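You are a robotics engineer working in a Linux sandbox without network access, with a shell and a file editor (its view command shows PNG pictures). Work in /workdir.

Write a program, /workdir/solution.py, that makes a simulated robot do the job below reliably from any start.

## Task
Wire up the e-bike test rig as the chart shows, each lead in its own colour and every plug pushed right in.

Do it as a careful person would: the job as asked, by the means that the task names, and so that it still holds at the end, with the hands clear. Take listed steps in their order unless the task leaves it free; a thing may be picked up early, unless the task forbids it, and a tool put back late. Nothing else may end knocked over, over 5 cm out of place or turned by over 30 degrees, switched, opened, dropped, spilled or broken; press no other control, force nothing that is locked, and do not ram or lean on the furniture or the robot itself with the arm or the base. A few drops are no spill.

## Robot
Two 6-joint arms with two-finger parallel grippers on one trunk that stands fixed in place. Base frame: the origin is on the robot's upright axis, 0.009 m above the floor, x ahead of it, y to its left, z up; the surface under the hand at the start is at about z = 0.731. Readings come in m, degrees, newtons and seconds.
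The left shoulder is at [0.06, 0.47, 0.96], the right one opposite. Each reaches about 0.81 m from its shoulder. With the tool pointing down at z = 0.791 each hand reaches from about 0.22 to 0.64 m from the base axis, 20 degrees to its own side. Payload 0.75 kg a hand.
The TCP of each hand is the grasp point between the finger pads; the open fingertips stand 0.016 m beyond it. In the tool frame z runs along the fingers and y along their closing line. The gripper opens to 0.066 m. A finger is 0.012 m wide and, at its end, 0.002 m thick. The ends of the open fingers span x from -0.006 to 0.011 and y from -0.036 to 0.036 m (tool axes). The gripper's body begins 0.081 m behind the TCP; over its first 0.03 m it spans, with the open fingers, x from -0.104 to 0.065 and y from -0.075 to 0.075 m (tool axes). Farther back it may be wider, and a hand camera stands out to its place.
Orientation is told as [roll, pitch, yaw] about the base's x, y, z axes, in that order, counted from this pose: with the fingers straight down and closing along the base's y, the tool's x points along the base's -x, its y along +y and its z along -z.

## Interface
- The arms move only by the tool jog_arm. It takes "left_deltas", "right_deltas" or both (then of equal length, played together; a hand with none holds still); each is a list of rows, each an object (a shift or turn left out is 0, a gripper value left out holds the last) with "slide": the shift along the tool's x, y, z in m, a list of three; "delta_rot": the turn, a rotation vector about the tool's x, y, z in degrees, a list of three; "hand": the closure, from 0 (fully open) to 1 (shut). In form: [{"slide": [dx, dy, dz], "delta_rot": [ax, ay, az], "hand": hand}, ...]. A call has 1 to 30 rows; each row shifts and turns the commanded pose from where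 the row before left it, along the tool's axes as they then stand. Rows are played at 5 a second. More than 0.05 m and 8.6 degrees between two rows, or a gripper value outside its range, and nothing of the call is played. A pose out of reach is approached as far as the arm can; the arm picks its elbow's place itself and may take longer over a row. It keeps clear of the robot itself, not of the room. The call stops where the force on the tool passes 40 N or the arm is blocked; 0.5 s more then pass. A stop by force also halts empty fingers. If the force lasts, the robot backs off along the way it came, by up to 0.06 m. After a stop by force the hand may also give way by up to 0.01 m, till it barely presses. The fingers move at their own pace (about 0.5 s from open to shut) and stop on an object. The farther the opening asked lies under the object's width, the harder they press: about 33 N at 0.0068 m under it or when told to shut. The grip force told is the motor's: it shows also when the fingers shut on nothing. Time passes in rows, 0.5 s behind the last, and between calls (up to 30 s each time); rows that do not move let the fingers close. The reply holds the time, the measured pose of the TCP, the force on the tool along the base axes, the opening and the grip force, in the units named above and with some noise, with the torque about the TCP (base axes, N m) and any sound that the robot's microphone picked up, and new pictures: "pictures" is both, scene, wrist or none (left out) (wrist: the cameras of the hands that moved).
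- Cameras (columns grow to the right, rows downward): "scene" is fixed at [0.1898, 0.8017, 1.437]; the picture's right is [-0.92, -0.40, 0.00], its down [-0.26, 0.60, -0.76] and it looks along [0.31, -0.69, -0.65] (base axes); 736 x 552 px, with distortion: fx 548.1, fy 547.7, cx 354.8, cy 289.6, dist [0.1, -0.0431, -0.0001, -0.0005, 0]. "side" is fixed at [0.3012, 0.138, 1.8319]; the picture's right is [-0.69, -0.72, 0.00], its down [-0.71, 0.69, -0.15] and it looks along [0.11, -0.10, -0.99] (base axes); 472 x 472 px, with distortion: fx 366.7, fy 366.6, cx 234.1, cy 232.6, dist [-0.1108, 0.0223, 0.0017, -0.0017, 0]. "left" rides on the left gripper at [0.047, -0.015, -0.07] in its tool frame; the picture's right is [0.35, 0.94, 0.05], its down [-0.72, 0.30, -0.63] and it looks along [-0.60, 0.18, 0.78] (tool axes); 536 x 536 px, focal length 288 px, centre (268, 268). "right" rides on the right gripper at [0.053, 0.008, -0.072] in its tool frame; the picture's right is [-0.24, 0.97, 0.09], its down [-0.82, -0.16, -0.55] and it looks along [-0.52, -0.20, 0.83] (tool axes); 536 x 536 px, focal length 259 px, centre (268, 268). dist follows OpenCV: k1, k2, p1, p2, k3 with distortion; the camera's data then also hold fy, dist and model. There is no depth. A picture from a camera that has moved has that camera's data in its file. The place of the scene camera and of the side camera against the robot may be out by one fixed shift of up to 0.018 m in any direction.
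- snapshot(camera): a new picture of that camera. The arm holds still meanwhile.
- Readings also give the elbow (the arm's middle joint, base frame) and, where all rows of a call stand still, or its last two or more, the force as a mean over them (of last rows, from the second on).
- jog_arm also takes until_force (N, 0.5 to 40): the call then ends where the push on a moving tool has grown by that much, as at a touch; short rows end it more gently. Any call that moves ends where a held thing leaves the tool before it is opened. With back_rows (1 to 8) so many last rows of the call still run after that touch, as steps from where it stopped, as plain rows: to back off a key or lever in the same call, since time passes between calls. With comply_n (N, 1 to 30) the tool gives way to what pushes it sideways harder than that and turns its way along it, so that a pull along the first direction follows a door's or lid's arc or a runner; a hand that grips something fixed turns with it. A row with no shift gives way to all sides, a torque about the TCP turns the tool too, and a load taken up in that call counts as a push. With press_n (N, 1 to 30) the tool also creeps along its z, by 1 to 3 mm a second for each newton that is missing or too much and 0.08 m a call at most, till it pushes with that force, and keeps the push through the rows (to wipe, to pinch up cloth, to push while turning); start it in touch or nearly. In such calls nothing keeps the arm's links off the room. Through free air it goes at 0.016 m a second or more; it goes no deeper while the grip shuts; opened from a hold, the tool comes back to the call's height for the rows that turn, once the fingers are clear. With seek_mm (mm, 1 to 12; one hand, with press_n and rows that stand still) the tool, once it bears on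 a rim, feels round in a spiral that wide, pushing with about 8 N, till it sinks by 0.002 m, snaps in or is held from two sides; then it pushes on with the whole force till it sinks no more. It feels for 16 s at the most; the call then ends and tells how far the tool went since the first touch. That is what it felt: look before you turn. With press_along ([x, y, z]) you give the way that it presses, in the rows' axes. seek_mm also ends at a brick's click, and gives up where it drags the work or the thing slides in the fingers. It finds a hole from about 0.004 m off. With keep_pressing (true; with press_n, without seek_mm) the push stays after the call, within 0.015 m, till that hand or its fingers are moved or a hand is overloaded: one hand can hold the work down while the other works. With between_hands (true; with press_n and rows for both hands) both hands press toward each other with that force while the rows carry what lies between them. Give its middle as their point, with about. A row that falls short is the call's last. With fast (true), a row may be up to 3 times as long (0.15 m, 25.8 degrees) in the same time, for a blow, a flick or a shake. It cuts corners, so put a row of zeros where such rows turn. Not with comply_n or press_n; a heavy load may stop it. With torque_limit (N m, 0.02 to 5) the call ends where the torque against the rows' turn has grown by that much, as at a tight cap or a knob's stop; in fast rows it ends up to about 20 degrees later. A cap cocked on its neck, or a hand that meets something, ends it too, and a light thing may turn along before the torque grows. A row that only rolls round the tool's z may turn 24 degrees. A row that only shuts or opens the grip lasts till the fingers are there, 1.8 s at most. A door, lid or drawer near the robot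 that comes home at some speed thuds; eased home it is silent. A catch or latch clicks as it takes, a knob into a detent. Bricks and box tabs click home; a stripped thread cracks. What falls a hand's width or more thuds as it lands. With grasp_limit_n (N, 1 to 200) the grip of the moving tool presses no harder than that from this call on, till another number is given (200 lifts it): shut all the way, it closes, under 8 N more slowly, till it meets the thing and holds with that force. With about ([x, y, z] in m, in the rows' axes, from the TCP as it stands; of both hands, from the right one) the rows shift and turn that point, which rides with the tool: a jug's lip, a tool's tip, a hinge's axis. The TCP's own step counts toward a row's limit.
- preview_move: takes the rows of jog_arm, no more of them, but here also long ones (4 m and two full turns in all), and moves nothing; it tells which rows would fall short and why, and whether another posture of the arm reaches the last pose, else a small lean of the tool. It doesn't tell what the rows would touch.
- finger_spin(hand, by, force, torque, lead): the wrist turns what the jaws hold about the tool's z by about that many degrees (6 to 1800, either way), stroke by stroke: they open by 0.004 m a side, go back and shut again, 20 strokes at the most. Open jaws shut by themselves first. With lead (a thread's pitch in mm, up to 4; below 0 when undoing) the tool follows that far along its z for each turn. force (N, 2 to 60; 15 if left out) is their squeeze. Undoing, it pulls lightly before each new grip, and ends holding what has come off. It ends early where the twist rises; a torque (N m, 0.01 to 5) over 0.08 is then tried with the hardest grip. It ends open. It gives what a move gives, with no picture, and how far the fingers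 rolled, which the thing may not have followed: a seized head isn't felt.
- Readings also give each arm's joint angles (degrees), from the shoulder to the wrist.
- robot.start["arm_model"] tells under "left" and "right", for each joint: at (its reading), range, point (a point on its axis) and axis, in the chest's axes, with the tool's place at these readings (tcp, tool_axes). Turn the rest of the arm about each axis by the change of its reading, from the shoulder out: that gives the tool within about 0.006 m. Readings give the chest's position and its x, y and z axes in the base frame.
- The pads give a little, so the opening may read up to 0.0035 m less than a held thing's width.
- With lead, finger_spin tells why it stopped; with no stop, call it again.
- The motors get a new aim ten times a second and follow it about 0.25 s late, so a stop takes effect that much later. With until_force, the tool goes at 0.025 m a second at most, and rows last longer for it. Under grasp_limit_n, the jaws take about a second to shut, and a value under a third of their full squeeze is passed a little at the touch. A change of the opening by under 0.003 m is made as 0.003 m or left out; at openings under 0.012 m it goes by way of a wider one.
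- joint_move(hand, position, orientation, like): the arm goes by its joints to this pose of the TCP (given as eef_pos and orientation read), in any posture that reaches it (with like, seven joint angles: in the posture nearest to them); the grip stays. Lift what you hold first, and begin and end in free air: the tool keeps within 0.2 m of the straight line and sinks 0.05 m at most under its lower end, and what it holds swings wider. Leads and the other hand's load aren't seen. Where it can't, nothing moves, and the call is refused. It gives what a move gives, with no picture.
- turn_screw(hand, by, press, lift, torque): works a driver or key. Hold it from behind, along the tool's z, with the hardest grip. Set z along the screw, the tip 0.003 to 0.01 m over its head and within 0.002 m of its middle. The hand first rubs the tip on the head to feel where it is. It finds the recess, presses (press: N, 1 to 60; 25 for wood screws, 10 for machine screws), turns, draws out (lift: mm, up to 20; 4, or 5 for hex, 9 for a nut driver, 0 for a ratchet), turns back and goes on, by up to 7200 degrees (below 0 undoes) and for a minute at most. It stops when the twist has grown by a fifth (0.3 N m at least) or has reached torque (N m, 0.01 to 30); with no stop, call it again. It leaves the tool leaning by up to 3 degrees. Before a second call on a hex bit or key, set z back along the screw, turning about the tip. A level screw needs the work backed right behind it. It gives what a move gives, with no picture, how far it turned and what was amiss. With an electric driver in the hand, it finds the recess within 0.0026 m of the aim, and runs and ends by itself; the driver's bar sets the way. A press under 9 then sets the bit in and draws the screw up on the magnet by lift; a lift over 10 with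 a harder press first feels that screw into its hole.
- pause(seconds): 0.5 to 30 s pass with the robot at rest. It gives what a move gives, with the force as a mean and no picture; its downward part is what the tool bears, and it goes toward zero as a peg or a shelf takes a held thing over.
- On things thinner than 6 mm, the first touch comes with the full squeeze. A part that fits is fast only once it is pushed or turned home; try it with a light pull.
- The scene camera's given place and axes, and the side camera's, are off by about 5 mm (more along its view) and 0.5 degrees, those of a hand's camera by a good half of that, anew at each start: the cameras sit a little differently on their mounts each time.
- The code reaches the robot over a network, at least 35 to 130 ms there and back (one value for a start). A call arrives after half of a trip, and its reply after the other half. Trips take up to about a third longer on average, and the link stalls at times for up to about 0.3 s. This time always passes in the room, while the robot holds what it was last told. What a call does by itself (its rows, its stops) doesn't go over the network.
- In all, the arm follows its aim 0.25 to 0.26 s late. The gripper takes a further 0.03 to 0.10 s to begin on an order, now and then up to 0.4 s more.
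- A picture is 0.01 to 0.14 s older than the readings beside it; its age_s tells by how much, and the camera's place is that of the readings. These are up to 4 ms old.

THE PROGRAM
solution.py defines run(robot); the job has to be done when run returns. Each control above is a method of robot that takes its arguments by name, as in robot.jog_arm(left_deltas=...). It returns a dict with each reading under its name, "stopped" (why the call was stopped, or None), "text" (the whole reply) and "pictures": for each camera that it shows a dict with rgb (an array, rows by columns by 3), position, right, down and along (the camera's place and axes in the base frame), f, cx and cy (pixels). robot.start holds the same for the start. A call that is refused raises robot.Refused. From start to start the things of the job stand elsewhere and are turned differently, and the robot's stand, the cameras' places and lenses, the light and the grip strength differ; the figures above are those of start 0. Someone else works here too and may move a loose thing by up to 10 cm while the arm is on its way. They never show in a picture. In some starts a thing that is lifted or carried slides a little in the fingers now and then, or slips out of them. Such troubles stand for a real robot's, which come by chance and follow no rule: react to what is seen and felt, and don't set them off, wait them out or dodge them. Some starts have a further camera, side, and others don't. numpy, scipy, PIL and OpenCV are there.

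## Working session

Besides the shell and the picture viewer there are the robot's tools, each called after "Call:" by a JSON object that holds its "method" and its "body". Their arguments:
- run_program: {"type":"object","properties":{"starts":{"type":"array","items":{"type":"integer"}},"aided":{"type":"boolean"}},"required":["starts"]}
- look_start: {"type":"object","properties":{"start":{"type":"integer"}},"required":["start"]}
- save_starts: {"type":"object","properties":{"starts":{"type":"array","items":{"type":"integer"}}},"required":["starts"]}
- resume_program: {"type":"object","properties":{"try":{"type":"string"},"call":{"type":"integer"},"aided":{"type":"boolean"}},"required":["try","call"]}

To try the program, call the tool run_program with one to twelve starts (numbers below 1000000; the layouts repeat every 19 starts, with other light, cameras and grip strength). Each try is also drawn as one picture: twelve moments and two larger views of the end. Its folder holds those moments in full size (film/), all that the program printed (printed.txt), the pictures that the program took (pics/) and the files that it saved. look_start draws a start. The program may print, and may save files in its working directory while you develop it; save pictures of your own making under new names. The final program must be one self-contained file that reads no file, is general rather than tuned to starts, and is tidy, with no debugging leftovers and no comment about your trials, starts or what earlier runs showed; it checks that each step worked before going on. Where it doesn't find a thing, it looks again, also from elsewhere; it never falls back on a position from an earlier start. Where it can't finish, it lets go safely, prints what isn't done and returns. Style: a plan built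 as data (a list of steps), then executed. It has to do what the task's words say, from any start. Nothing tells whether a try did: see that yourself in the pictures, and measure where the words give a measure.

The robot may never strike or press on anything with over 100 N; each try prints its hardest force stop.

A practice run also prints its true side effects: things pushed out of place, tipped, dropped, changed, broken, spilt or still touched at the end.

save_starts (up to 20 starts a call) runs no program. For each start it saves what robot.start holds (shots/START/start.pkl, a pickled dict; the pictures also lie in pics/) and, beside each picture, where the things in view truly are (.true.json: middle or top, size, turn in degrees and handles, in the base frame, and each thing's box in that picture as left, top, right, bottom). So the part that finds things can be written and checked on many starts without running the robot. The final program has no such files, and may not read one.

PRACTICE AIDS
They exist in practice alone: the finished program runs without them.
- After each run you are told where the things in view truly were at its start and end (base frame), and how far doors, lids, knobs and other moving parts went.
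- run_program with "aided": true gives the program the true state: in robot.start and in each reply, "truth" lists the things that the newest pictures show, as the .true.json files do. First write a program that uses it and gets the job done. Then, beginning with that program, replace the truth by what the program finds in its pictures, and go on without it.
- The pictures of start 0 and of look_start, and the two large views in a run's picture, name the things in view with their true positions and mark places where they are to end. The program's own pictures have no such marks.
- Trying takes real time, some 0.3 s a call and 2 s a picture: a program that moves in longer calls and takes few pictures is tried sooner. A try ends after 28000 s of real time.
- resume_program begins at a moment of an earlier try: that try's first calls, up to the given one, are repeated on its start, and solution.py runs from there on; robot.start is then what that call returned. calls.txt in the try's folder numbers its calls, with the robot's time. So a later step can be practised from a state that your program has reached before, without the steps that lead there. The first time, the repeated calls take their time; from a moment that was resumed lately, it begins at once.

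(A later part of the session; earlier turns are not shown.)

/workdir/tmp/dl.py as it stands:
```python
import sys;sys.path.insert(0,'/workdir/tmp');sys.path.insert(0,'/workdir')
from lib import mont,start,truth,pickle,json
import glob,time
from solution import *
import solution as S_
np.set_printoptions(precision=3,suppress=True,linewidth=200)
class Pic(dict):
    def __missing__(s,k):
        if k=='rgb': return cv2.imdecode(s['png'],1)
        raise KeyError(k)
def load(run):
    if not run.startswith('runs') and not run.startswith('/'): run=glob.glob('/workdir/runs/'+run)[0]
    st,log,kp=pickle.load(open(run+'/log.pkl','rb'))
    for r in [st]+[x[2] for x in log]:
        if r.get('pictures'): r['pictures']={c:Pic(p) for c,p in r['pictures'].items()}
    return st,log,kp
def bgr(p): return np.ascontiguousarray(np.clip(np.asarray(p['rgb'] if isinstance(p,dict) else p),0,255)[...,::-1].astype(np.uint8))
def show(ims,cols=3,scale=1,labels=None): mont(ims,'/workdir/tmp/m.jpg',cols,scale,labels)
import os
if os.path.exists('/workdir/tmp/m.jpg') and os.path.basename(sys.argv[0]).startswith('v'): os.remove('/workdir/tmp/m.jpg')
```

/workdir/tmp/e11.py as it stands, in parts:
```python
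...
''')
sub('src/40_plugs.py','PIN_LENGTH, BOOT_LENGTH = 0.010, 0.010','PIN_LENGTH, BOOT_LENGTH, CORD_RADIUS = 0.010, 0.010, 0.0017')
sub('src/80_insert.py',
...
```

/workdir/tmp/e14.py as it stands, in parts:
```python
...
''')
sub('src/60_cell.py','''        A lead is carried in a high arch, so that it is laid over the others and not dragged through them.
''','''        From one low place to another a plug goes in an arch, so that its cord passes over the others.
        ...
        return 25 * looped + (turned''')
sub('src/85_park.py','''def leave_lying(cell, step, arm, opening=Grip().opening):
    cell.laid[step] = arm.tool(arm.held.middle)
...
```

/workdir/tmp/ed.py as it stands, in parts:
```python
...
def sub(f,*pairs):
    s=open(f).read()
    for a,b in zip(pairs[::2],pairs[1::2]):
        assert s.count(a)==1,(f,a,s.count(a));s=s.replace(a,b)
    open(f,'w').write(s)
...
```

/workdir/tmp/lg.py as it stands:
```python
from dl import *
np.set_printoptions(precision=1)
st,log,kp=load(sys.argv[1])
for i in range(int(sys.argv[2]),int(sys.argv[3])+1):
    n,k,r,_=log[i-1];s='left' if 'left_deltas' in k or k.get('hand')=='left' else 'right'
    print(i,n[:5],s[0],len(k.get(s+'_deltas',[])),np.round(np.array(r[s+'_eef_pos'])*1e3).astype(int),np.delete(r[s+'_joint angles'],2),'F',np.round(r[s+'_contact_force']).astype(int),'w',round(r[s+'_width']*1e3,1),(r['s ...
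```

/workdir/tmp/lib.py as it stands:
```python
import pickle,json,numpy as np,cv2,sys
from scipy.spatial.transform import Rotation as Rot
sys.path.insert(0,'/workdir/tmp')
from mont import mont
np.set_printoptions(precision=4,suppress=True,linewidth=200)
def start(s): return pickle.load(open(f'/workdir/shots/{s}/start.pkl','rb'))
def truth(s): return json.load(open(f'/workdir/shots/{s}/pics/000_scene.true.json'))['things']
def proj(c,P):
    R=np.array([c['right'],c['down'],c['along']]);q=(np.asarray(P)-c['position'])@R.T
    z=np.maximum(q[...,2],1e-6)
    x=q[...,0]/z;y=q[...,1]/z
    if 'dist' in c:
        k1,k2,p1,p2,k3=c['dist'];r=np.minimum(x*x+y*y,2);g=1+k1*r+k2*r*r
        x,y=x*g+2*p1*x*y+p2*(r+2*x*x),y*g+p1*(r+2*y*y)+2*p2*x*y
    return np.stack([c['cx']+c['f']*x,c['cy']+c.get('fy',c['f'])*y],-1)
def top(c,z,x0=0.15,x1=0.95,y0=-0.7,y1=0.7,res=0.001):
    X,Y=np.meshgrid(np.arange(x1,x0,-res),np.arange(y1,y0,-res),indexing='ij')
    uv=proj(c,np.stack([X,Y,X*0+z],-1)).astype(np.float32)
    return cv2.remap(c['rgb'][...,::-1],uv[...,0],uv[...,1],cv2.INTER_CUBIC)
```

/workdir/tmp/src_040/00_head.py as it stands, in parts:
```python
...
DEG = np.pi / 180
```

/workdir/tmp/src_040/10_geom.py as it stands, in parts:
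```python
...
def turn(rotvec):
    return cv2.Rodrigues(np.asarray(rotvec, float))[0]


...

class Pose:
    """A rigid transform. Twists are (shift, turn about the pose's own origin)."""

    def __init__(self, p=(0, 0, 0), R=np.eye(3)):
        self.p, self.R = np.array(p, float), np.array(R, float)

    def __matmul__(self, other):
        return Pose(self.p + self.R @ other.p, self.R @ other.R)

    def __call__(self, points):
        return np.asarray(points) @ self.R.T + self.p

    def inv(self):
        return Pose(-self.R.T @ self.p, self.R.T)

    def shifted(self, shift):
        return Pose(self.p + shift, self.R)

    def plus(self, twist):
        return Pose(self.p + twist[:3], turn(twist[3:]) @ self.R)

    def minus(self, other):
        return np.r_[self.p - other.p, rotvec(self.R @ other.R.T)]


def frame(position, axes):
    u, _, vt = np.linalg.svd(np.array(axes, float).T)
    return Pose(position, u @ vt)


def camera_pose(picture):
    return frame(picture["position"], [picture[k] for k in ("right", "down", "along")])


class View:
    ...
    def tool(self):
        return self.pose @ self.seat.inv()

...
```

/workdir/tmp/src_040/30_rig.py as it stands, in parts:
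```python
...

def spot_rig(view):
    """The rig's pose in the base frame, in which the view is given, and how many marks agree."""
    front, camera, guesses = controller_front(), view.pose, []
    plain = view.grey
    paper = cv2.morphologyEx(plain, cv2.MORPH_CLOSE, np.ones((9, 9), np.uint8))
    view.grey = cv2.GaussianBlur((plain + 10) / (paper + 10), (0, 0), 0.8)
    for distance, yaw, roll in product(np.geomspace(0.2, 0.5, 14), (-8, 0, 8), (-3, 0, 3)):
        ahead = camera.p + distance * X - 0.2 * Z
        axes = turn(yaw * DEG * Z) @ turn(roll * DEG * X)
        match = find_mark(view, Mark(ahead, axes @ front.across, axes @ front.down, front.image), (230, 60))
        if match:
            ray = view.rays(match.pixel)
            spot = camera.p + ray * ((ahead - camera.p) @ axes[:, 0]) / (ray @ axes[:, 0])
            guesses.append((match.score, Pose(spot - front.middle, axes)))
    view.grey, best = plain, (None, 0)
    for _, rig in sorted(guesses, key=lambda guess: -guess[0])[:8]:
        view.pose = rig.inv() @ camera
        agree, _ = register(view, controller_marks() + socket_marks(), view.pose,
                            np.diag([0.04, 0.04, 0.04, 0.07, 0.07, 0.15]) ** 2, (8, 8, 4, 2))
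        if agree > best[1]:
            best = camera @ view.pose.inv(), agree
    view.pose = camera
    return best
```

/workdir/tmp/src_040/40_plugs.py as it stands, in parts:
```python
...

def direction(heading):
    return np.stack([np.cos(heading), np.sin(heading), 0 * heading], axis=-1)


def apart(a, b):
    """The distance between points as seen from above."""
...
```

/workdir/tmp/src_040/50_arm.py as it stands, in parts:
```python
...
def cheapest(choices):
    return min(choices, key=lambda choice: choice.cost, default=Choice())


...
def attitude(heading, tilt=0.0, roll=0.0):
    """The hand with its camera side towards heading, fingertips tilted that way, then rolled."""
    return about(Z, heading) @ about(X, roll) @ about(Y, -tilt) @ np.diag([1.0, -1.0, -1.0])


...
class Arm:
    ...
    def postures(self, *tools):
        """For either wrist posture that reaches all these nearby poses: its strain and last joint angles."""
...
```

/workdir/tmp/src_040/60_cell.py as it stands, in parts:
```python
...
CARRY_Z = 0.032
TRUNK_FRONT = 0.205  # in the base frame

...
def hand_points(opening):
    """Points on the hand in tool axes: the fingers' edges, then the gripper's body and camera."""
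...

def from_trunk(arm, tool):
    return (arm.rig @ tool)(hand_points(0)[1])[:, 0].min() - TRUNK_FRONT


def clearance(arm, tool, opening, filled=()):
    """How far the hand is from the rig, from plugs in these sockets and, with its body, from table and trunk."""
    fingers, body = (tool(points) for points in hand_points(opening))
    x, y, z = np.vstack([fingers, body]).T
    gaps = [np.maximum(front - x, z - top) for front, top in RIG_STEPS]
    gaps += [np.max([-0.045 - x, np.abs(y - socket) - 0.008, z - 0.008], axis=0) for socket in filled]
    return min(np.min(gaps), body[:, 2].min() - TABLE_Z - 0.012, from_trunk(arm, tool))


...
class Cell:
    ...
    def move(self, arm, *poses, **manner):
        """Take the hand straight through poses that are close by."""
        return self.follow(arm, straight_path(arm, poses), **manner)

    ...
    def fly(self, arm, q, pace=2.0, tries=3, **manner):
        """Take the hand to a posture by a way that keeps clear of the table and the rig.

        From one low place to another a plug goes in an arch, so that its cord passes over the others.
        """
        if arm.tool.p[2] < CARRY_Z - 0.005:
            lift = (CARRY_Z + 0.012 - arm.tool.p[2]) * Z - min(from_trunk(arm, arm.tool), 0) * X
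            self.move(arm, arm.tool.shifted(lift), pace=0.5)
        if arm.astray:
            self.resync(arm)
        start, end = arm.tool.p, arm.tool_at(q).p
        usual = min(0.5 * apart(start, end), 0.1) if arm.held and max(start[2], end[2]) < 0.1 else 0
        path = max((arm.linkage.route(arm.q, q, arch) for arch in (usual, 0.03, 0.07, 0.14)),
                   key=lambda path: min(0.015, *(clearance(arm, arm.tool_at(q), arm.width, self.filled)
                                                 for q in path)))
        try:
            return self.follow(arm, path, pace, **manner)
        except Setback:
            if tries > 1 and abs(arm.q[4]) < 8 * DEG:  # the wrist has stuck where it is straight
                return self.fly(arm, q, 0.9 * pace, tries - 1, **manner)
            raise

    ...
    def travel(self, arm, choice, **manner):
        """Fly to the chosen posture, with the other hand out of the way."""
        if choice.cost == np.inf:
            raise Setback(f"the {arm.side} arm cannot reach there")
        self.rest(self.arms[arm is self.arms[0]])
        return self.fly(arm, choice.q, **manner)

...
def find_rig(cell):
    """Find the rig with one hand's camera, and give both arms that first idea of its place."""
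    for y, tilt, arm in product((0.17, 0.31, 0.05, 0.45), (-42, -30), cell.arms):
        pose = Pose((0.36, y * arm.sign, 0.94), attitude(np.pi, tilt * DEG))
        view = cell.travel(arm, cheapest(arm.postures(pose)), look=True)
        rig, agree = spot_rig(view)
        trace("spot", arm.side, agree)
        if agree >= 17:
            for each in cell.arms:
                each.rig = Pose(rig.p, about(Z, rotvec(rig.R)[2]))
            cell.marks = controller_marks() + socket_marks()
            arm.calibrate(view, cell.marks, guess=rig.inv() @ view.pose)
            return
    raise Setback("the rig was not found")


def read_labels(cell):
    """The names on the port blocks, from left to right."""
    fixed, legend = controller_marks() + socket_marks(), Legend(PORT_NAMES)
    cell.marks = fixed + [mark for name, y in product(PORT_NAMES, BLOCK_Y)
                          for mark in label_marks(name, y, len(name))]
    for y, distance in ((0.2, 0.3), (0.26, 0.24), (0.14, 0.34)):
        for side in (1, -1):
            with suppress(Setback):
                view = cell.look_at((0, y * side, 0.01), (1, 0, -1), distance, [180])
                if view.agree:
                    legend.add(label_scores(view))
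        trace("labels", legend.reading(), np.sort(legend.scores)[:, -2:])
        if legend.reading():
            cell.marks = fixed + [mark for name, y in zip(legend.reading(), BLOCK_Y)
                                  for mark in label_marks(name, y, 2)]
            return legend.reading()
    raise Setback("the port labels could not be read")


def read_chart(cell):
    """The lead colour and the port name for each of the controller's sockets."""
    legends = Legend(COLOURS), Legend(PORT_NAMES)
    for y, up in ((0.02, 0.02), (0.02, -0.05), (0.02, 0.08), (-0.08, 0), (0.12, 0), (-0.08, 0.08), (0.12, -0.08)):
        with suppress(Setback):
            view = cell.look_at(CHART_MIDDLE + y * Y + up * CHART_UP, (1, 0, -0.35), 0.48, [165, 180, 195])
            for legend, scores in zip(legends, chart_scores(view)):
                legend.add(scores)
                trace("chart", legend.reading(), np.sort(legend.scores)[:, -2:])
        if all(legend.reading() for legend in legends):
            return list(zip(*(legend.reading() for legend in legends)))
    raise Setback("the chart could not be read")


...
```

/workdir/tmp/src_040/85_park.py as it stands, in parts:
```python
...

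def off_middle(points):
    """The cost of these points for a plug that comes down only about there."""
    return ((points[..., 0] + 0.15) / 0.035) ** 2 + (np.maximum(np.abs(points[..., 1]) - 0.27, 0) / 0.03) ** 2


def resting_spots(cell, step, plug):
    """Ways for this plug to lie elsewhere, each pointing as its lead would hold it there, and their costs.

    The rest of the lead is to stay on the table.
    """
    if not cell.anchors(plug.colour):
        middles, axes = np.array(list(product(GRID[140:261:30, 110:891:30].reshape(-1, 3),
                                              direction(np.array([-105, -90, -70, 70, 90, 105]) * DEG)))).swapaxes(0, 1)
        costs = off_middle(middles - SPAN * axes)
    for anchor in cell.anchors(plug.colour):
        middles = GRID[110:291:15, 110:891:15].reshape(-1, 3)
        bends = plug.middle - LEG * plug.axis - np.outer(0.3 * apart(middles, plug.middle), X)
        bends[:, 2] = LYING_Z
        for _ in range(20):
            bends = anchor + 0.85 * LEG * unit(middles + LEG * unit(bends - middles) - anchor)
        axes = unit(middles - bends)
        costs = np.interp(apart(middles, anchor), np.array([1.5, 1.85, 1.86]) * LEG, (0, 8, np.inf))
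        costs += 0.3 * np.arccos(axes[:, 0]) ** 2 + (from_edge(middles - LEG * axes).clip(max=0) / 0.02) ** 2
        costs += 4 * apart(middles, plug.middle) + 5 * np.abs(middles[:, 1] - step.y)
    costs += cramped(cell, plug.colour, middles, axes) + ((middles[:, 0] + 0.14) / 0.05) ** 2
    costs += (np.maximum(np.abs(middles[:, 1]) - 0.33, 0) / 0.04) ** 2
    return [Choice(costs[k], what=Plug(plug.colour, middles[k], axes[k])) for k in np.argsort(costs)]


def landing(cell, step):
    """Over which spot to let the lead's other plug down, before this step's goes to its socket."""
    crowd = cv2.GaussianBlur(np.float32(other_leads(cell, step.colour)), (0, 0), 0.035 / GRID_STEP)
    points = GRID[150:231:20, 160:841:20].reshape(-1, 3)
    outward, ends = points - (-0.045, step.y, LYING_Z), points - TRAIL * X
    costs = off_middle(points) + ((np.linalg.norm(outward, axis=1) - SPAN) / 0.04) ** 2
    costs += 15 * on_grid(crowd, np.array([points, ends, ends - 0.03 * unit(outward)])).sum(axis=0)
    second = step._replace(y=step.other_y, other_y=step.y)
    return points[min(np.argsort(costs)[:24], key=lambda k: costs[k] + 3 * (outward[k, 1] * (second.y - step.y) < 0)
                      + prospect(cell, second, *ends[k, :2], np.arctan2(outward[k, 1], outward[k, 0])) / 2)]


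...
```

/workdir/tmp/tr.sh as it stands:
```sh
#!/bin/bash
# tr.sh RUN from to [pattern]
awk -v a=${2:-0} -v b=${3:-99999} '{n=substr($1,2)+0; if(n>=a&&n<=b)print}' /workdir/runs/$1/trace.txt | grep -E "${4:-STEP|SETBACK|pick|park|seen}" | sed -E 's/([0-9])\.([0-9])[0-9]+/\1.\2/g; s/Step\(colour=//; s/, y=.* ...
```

Call:
{"method": "save_starts", "body": {"starts": [731000,731001,731002,731003,731004,731005,731006,731007,731008,731009,731010,731011,731012,731013,731014,731015,731016,731017,731018]}}

```text
shots/731000: start.pkl, pics/000_scene.true.json, pics/000_right.true.json, pics/000_left.true.json, pics/000_side.true.json
shots/731001: start.pkl, pics/000_scene.true.json, pics/000_right.true.json, pics/000_left.true.json, pics/000_side.true.json
shots/731002: start.pkl, pics/000_scene.true.json, pics/000_right.true.json, pics/000_left.true.json, pics/000_side.true.json
shots/731003: start.pkl, pics/000_scene.true.json, pics/000_right.true.json, pics/000_left.true.json, pics/000_side.true.json
shots/731004: start.pkl, pics/000_scene.true.json, pics/000_right.true.json, pics/000_left.true.json, pics/000_side.true.json
shots/731005: start.pkl, pics/000_scene.true.json, pics/000_right.true.json, pics/000_left.true.json, pics/000_side.true.json
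shots/731006: start.pkl, pics/000_scene.true.json, pics/000_right.true.json, pics/000_left.true.json, pics/000_side.true.json
shots/731007: start.pkl, pics/000_scene.true.json, pics/000_right.true.json, pics/000_left.true.json, pics/000_side.true.json
shots/731008: start.pkl, pics/000_scene.true.json, pics/000_right.true.json, pics/000_left.true.json, pics/000_side.true.json
shots/731009: start.pkl, pics/000_scene.true.json, pics/000_right.true.json, pics/000_left.true.json, pics/000_side.true.json
shots/731010: start.pkl, pics/000_scene.true.json, pics/000_right.true.json, pics/000_left.true.json, pics/000_side.true.json
shots/731011: start.pkl, pics/000_scene.true.json, pics/000_right.true.json, pics/000_left.true.json, pics/000_side.true.json
shots/731012: start.pkl, pics/000_scene.true.json, pics/000_right.true.json, pics/000_left.true.json, pics/000_side.true.json
shots/731013: start.pkl, pics/000_scene.true.json, pics/000_right.true.json, pics/000_left.true.json, pics/000_side.true.json
shots/731014: start.pkl, pics/000_scene.true.json, pics/000_right.true.json, pics/000_left.true.json, pics/000_side.true.json
shots/731015: start.pkl, pics/000_scene.true.json, pics/000_right.true.json, pics/000_left.true.json, pics/000_side.true.json
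shots/731016: start.pkl, pics/000_scene.true.json, pics/000_right.true.json, pics/000_left.true.json, pics/000_side.true.json
shots/731017: start.pkl, pics/000_scene.true.json, pics/000_right.true.json, pics/000_left.true.json, pics/000_side.true.json
shots/731018: start.pkl, pics/000_scene.true.json, pics/000_right.true.json, pics/000_left.true.json, pics/000_side.true.json
```

```bash
cd /workdir/tmp && python3 t53.py 22 | cut -c1-150
```

```text
0.712 12 [ 0.52  0.57 41.03] -0.355 [316, 1000, 1038]
0.66 8 [  0.48  -0.6  -39.18] 0.355 [1034]
0.645 5 [ 0.45  0.64 43.91] -0.355 [1050, 100002]
0.627 17 [ 0.41  0.66 49.69] -0.355 [731004]
0.625 14 [ 0.42  0.61 45.44] -0.355 [1059]
0.76 11 [ 0.66  0.36 -0.54] -0.355 [1037]
0.756 13 [ 0.65 -0.27 -2.  ] 0.27 [13, 146]
0.752 1 [0.63 0.24 7.45] -0.27 [20, 305]
0.746 16 [ 0.64 -0.27 -1.31] 0.27 [16, 100013, 731003]
0.735 0 [ 0.67  0.41 -1.63] -0.355 [38, 114, 152, 171, 1007, 2014, 731006]
0.732 17 [ 0.64 -0.19  4.64] 0.185 [2012]
0.729 9 [ 0.62 -0.3  -5.51] 0.27 [28, 1035]
0.727 7 [0.62 0.16 2.06] -0.185 [2002]
0.718 14 [0.63 0.13 0.48] -0.1 [1002, 100011]
0.715 4 [ 0.63 -0.24  0.25] 0.27 [1030, 2018]
0.714 13 [ 0.67  0.43 -2.  ] -0.355 [32, 1001]
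0.707 15 [ 0.64 -0.22  6.07] 0.185 [34, 2010]
0.701 18 [ 0.59 -0.19  1.46] 0.185 [303]
0.701 10 [ 0.62 -0.24  3.54] 0.27 [10, 29]
0.696 6 [0.57 0.1  2.04] -0.1 [6, 25, 310, 1013, 1032, 1051, 2001]
0.696 8 [ 0.62 -0.15  5.82] 0.185 [1015, 731014]
0.686 3 [ 0.58 -0.09  5.27] 0.1 [3, 307, 1010, 1029, 2017, 100000]
54 199 12
```

```bash
cd /workdir/tmp; cat > v63.py <<'E'
from dl import *
F,W,T,B=map(float,sys.argv[1:5]);ims=[]
for s,c in (('1038','scene'),('731004','scene'),('731004','side'),('1034','scene')):
    p=pickle.load(open(f'/workdir/shots/{s}/start.pkl','rb'))['pictures'][c];cp=camera_pose(p);sg=-1 if s=='1034' else 1
    K=np.array([[p['f'],0,p['cx']],[0,p.get('fy',p['f']),p['cy']],[0,0,1]])
    pr=lambda P:cv2.projectPoints(cp.inv()(np.array(P,float)),np.zeros(3),np.zeros(3),K,np.array(p.get('dist',[0]*5),float))[0][:,0]
    c0=pr([(F,W*sg,T)])[0];k=1.6;A=np.array([[k,0,200-k*c0[0]],[0,k,200-k*c0[1]]]);im=cv2.warpAffine(np.uint8(255*(bgr(p)/255.)**.6),A,(400,400),flags=cv2.INTER_CUBIC)
    P=[(F,(W-t)*sg,z) for t in np.arange(0,.3,.02) for z in(T,B)]+[(F-t,W*sg,z) for t in np.arange(0,.3,.02) for z in (T,B)]
    for u in pr(P): cv2.circle(im,tuple(np.int32(A@np.r_[u,1]).tolist()),2,(255,255,0),-1)
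    ims.append(im)
show(ims,4,1)
E
python3 v63.py .19 .57 .825 .78
```

```text
(no output)
```

View /workdir/tmp/m.jpg

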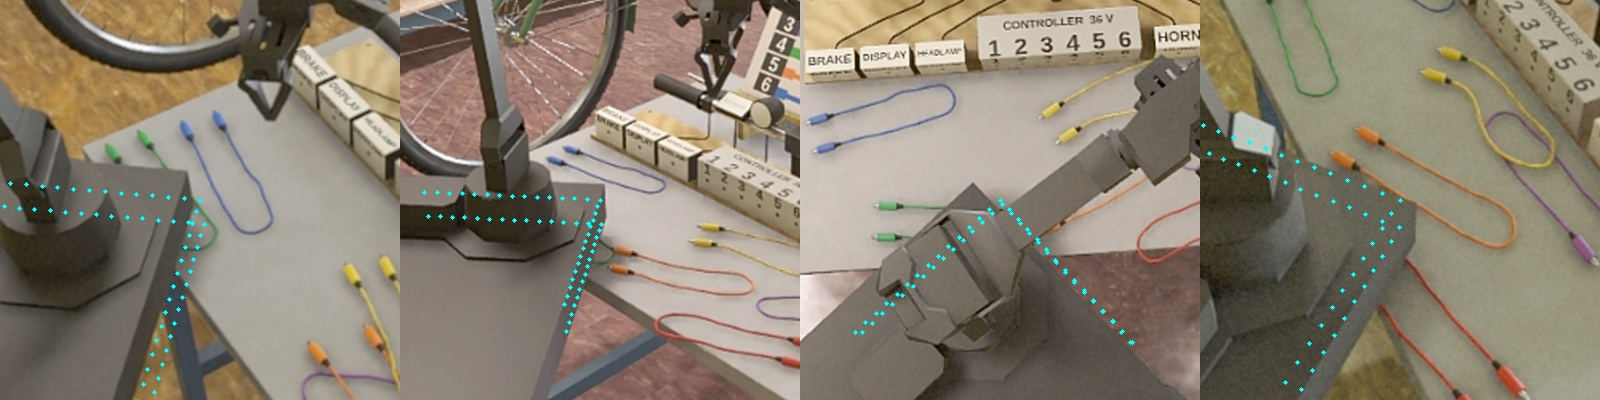

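```bash
cd /workdir/tmp && python3 v63.py .188 .615 .833 .773
```

```text
(no output)
```

View /workdir/tmp/m.jpg

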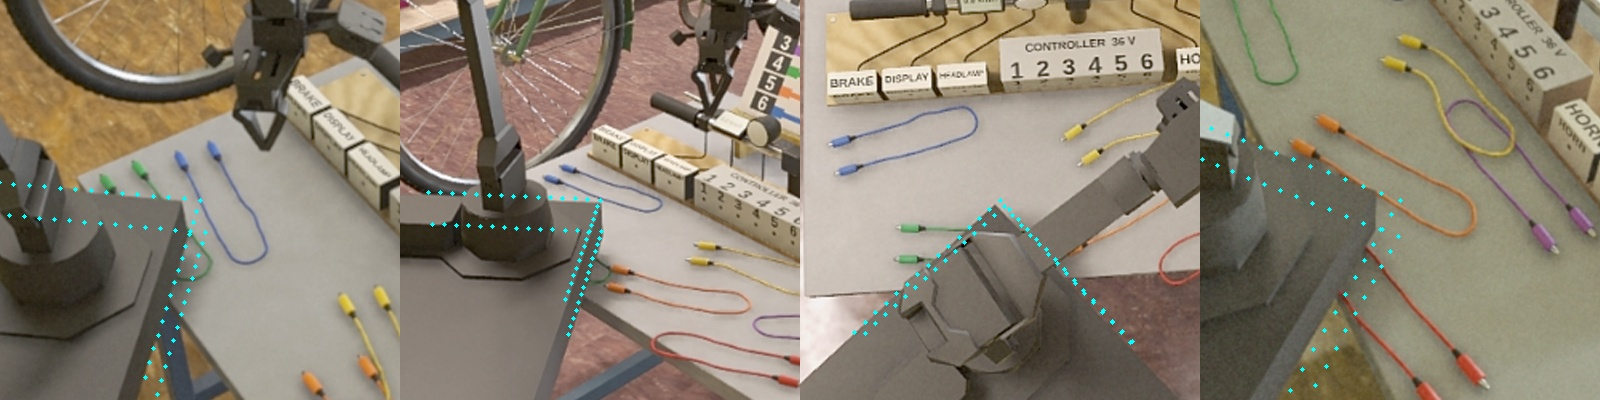

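```bash
cd /workdir/tmp; python3 - <<'E'
from ed import *
sub('src/60_cell.py','TRUNK_FRONT = 0.205  # in the base frame','TRUNK_CORNER, TURRET_TOP = (0.175, 0.612), 1.05  # in the base frame',
'''def from_trunk(arm, tool):
    return (arm.rig @ tool)(hand_points(0)[1])[:, 0].min() - TRUNK_FRONT
''','''def from_trunk(arm, points):
    """How far the points are from the room that the robot keeps free round its trunk."""
    x, y, z = arm.rig(points).T
    beyond = np.c_[x, np.abs(y)] - TRUNK_CORNER
    return np.maximum(np.linalg.norm(beyond.clip(0), axis=1) + beyond.max(axis=1).clip(max=0) - 0.03, z - TURRET_TOP)
''','from_trunk(arm, tool))','from_trunk(arm, body).min())',
'''            lift = (CARRY_Z + 0.012 - arm.tool.p[2]) * Z - min(from_trunk(arm, arm.tool), 0) * X
            self.move(arm, arm.tool.shifted(lift), pace=0.5)
''','''            squeeze = min(from_trunk(arm, arm.tool(hand_points(0)[1])).min(), 0)
            self.move(arm, arm.tool.shifted((-squeeze, 0, CARRY_Z + 0.012 - arm.tool.p[2])), pace=0.5)
''',
'''    for y, tilt, arm in product((0.17, 0.31, 0.05, 0.45), (-42, -30), cell.arms):
        pose = Pose((0.36, y * arm.sign, 0.94), attitude(np.pi, tilt * DEG))
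        view = cell.travel(arm, cheapest(arm.postures(pose)), look=True)
        rig, agree = spot_rig(view)
''','''    outlooks = (0.17, 0), (0.31, 0), (0.45, 44), (0.05, 0), (0.45, 0), (0.36, 44), (0.36, 22)
    for tilt, (y, outward), arm in product((-42, -30), outlooks, cell.arms):
        heading, agree = outward * DEG * arm.sign, 0
        pose = Pose((0.36, y * arm.sign, 0.94), attitude(np.pi + heading, tilt * DEG))
        with suppress(Setback):
            view = cell.travel(arm, cheapest(arm.postures(pose)), look=True)
            rig, agree = spot_rig(view, heading)
''','distance, [180])','distance, [155, 180, 205])','0.48, [165, 180, 195])','0.48, range(150, 211, 15))')
sub('src/30_rig.py','''def spot_rig(view):
    """The rig's pose in the base frame, in which the view is given, and how many marks agree."""''','''def spot_rig(view, heading):
    """The pose of a rig with about this heading, and how many marks agree; all in the base frame."""''',
'camera.p + distance * X - 0.2 * Z','camera.p + distance * direction(heading) - 0.2 * Z','turn(yaw * DEG * Z)','turn((heading + yaw * DEG) * Z)')
sub('src/40_plugs.py','''def direction(heading):
    return np.stack([np.cos(heading), np.sin(heading), 0 * heading], axis=-1)


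''','')
sub('src/10_geom.py','class Pose:','''def direction(heading):
    return np.stack([np.cos(heading), np.sin(heading), 0 * heading], axis=-1)


class Pose:''')
sub('src/85_park.py','''def off_middle(points):''','''def off_middle(cell, points):''',
'''    return ((points[..., 0] + 0.15) / 0.035) ** 2 + (np.maximum(np.abs(points[..., 1]) - 0.27, 0) / 0.03) ** 2
''','''    return (((points[:, 0] + 0.15) / 0.035) ** 2 + (np.maximum(np.abs(points[:, 1]) - 0.27, 0) / 0.03) ** 2
            + (np.maximum(0.13 - from_trunk(cell.arms[0], points), 0) / 0.015) ** 2)
''','off_middle(middles','off_middle(cell, middles','costs = off_middle(points)','costs = off_middle(cell, points)','GRID[150:231:20, 160:841:20]','GRID[150:251:20, 160:841:20]')
E
cd /workdir; ./mk.sh tmp/full.py; cd tmp; for r in 1022 1025; do echo $r; grep -E " loose | hoist | park " ../runs/040_start$r/trace.txt | awk '{n=substr($1,2)+0} n<540' | python3 -c "
import sys,re
last=None
for l in sys.stdin:
    if ' loose ' in l:
        o=[m[:2] for m in re.findall(r'orange\(([-\d]+),([-\d]+),[-\d.]+,([-\d]+)',l)]
        if o: print(l.split()[0],*[','.join(x) for x in o],end=' | ')
    elif ' 380.00]' in l: print('\n',l[:36].strip(),end=' ')
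"; echo; done | cut -c1-220; grep -h STEP ../runs/040_start102[25]/trace.txt | awk '{n=substr($1,2)+0} n<520' | cut -c1-32 | sed "s/STEP Step(colour=//" | tr '\n' ' '
```

```text
1022
#17 -253,33 -215,22 | #22 -252,33 -215,22 | #23 -216,24 -253,35 | #25 -253,34 | 
 #36 hoist [-170.00 -180.00 380.00] [ 
 #59 hoist [-170.00 100.00 380.00] [- 
 #150 hoist [-170.00 -180.00 380.00] 
 #174 hoist [-150.00 300.00 380.00] [ 
 #262 hoist [-150.00 0.00 380.00] [-1 
 #354 hoist [-150.00 280.00 380.00] [ 
1025
#16 -267,-25 | #18 -267,-25 -220,-36 | 
 #32 hoist [-170.00 160.00 380.00] [- #64 -267,-25 -220,-37 | #65 -220,-35 | #80 -267,-25 -220,-36 | #82 -269,-24 | #120 -267,-24 -219,-36 | #122 -220,-35 | 
 #133 hoist [-170.00 300.00 380.00] [ #203 -268,-27 | #204 -267,-25 | 
 #215 hoist [-130.00 0.00 380.00] [-1 #248 -266,-25 -220,-36 | #249 -268,-24 -220,-35 | #250 -267,-25 -220,-37 | #292 -220,-35 | 
 #307 hoist [-170.00 280.00 380.00] [ #337 -267,-25 | 
 #393 hoist [-130.00 0.00 380.00] [-1 #424 -267,-25 -220,-36 | #467 -267,-24 -220,-35 | #468 -267,-25 -220,-36 | #469 -267,-25 -220,-35 | 
 #479 hoist [-170.00 -280.00 380.00] 
#23 'blue', soc #94 'blue', soc #136 'yellow',  #210 'yellow',  #248 'purple',  #297 'purple',  #336 'red', soc #390 'red', soc #436 'orange',  #472 'orange',  #503 'orange',  #20 'blue', soc #63 'blue', soc #120 'yellow',  #166 'yellow',  #203 'green', s #247 'green', s #292 'red', soc #336 'red', soc #380 'purple',  #422 'purple',  #467 'orange',  #510 'orange',  
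```

```bash
cd /workdir/tmp && cat > v64.py <<'E'
from dl import *
ims=[];lab=[]
for a in sys.argv[2:]:
    run,ids=a.split(':');st,log,kp=load(run)
    for i in map(int,ids.split(',')):
        while not log[i-1][2].get('pictures'): i+=1
        ims.append(cv2.resize(bgr(list(log[i-1][2]['pictures'].values())[0]),(400,400),interpolation=cv2.INTER_AREA));lab.append(run[-4:]+'#'+str(i))
show(ims,int(sys.argv[1]),1,lab)
E
python3 v64.py 4 040_start1022:23,52,96,140 040_start1025:469,510,512,514; ./tr.sh ../runs/040_start1025 469 538 'pick|hoist|entry|SETB' 130 14;  ./tr.sh ../runs/040_start1022 23 62 'pick|hoist|park' 110 14
```

```text
#476 hoist [-177.5 -62.7 255.0] [-175.0 -67.4 261.6] [-62.6 21.5 70.8 24.0 70.3 114.5]
#477 hoist [-130.0 -62.7 510.0] [-129.6 -61.2 517.5] [-57.5 13.9 47.3 24.0 61.9 114.5]
#478 hoist [-170.0 -280.0 510.0] [-174.8 -267.2 515.1] [-66.1 38.8 28.7 25.7 21.1 113.1]
#479 hoist [-170.0 -280.0 380.0] [-169.8 -281.9 372.6] [-66.2 38.3 45.8 25.1 22.2 113.7]
#480 entry 0.0 0.0 [-52.1 48.4 65.0 23.6 54.8 114.9]
#531 pick 36.7 left [-110.0 118.9 -28.5] 125.8 [12.0 0.0 -3.0] False [-36.2 43.1 70.5 2.9 79.3 16.0]
#537 SETBACK the fingers did not get the lead
#25 pick 10.2 left [-120.9 263.1 -30.7] 114.4 [25.0 0.0 -3.0] False [-36.7 42.3 74.8 13.0 87.7 22.4]
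#33 hoist [-121.1 238.3 255.0] [-127.2 235.0 257.3] [-42.3 1.3 97.3 23.5 69.5 22.6]
#34 hoist [-130.0 238.3 510.0] [-137.9 236.5 516.3] [-43.4 -12.4 73.8 23.6 70.7 22.8]
#35 hoist [-170.0 -180.0 510.0] [-180.2 -162.5 504.8] [-64.2 39.7 28.0 24.4 22.1 22.3]
#36 hoist [-170.0 -180.0 380.0] [-175.6 -185.5 387.4] [-64.4 41.9 38.5 23.1 22.5 23.2]
#37 park 5.0 [-170.0 90.0 -28.5] 90.0 [-60.1 58.8 43.1 23.8 98.3 22.4]
#47 pick 1.8 right [-170.5 88.6 -31.3] 88.1 [25.0 0.0 -3.0] True [53.2 50.1 59.5 -157.2 -55.2 -49.8]
#56 hoist [-153.1 58.9 255.0] [-149.0 51.0 250.0] [63.2 37.7 48.2 -20.5 61.9 -124.4]
#57 hoist [-130.0 58.9 510.0] [-124.5 54.4 501.3] [58.9 23.6 46.9 -19.3 30.2 -125.6]
#58 hoist [-170.0 100.0 510.0] [-165.3 92.9 510.6] [63.9 25.0 44.0 -20.6 29.8 -124.3]
#59 hoist [-170.0 100.0 380.0] [-162.9 89.1 375.2] [64.9 29.4 48.3 -19.8 46.3 -125.3]
```

View /workdir/tmp/m.jpg

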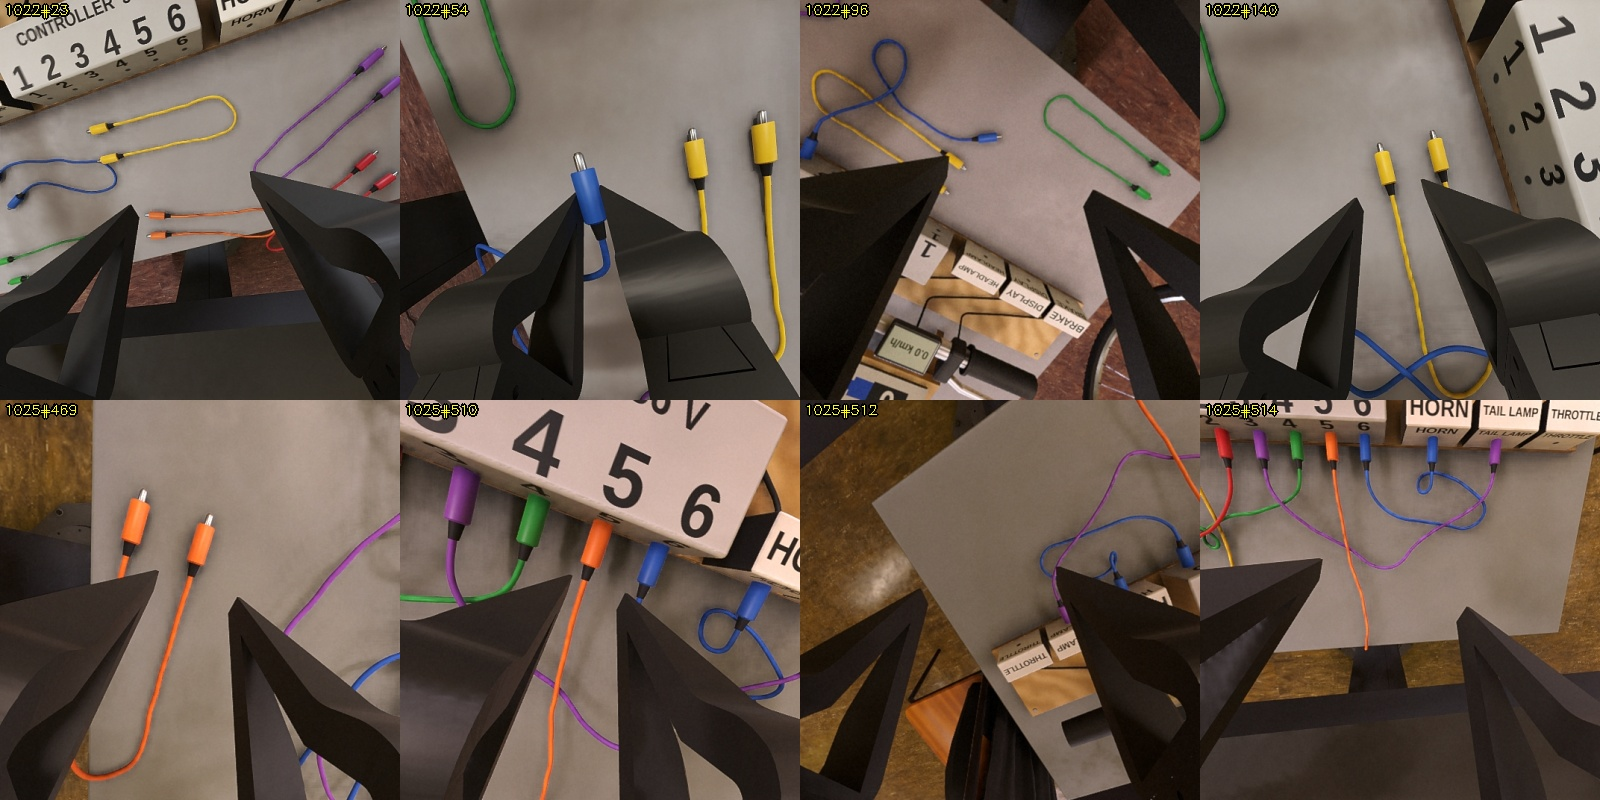

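```bash
cd /workdir/tmp && grep -m3 "thud" ../runs/040_start1022/trace.txt ../runs/040_start1025/trace.txt | cut -c1-90; python3 v64.py 4 040_start1022:25,26,31,44 040_start1022:47,48 039_start1022:44,48; grep -E "^#(2[5-9]|4[0-9]) loose" ../runs/040_start1022/trace.txt | cut -c1-250; python3 lg.py 040_start1022 32 38 | cut -c1-120
```

```text
../runs/040_start1022/trace.txt:#39 !! 92.400 heard: thud, thud
#25 loose blue(-121,263,-30.8,114,0,100%) blue(-77,283,-30.1,114,-0,100%) yellow(-99,64,-28.1,87,-0,94%) orange(-253,34,-27.4,79,-0,93%) green(-227,356,-34.4,91,0,92%) green(-276,355,-34.7,92,0,90%)
#26 loose blue(-122,264,-30.8,115,-0,100%) blue(-77,284,-29.9,115,0,100%) yellow(-50,58,-30.3,86,-0,90%)
#45 loose yellow(-99,64,-30.8,87,0,100%) blue(-171,89,-31.3,88,0,99%) green(-226,356,-30.7,92,-0,81%)
#47 loose blue(-243,-178,-31.5,-32,-0,97%) purple(-77,-344,-29.5,-61,0,90%) yellow(-49,64,-31.6,87,-0,89%) red(-259,-357,-31.3,-63,-0,88%) red(-218,-329,-30.6,-57,-0,88%) yellow(-98,66,-31.3,86,-0,88%) blue(-170,90,-30.5,89,0,86%) purple(-119,-367,-3
#48 loose yellow(-100,66,-29.3,87,0,100%) yellow(-51,63,-28.9,87,0,100%) blue(-171,91,-31.3,89,0,100%)
32 jog_a l 8 [424 258 814] [ 36.3  41.8  78.9 -13.   84.7 -21.6] F [-1 -1 -3] w 11.2 
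33 jog_a l 11 [ 411  251 1033] [ 42.4   1.5  97.1 -23.6  69.7 -22.7] F [ 4 -3  1] w 11.2 
34 jog_a l 12 [ 401  251 1289] [ 43.5 -12.3  73.7 -23.7  70.8 -22.9] F [-2  2 -5] w 11.2 
35 jog_a l 19 [ 397 -159 1271] [ 64.3  39.9  27.9 -24.4  22.2 -22.3] F [ 1  2 -1] w 11.2 
36 jog_a l 7 [ 404 -180 1154] [ 64.5  42.1  38.2 -23.1  22.7 -23.2] F [0 0 0] w 11.2 
37 jog_a l 18 [384  62 829] [ 60.4  59.1  43.2 -23.9  98.3 -22.5] F [-4  8  1] w 11.2 
38 jog_a l 7 [383  93 778] [ 58.8  56.3  58.9 -24.1  85.8 -19.4] F [ 2 -2  1] w 11.2 
```

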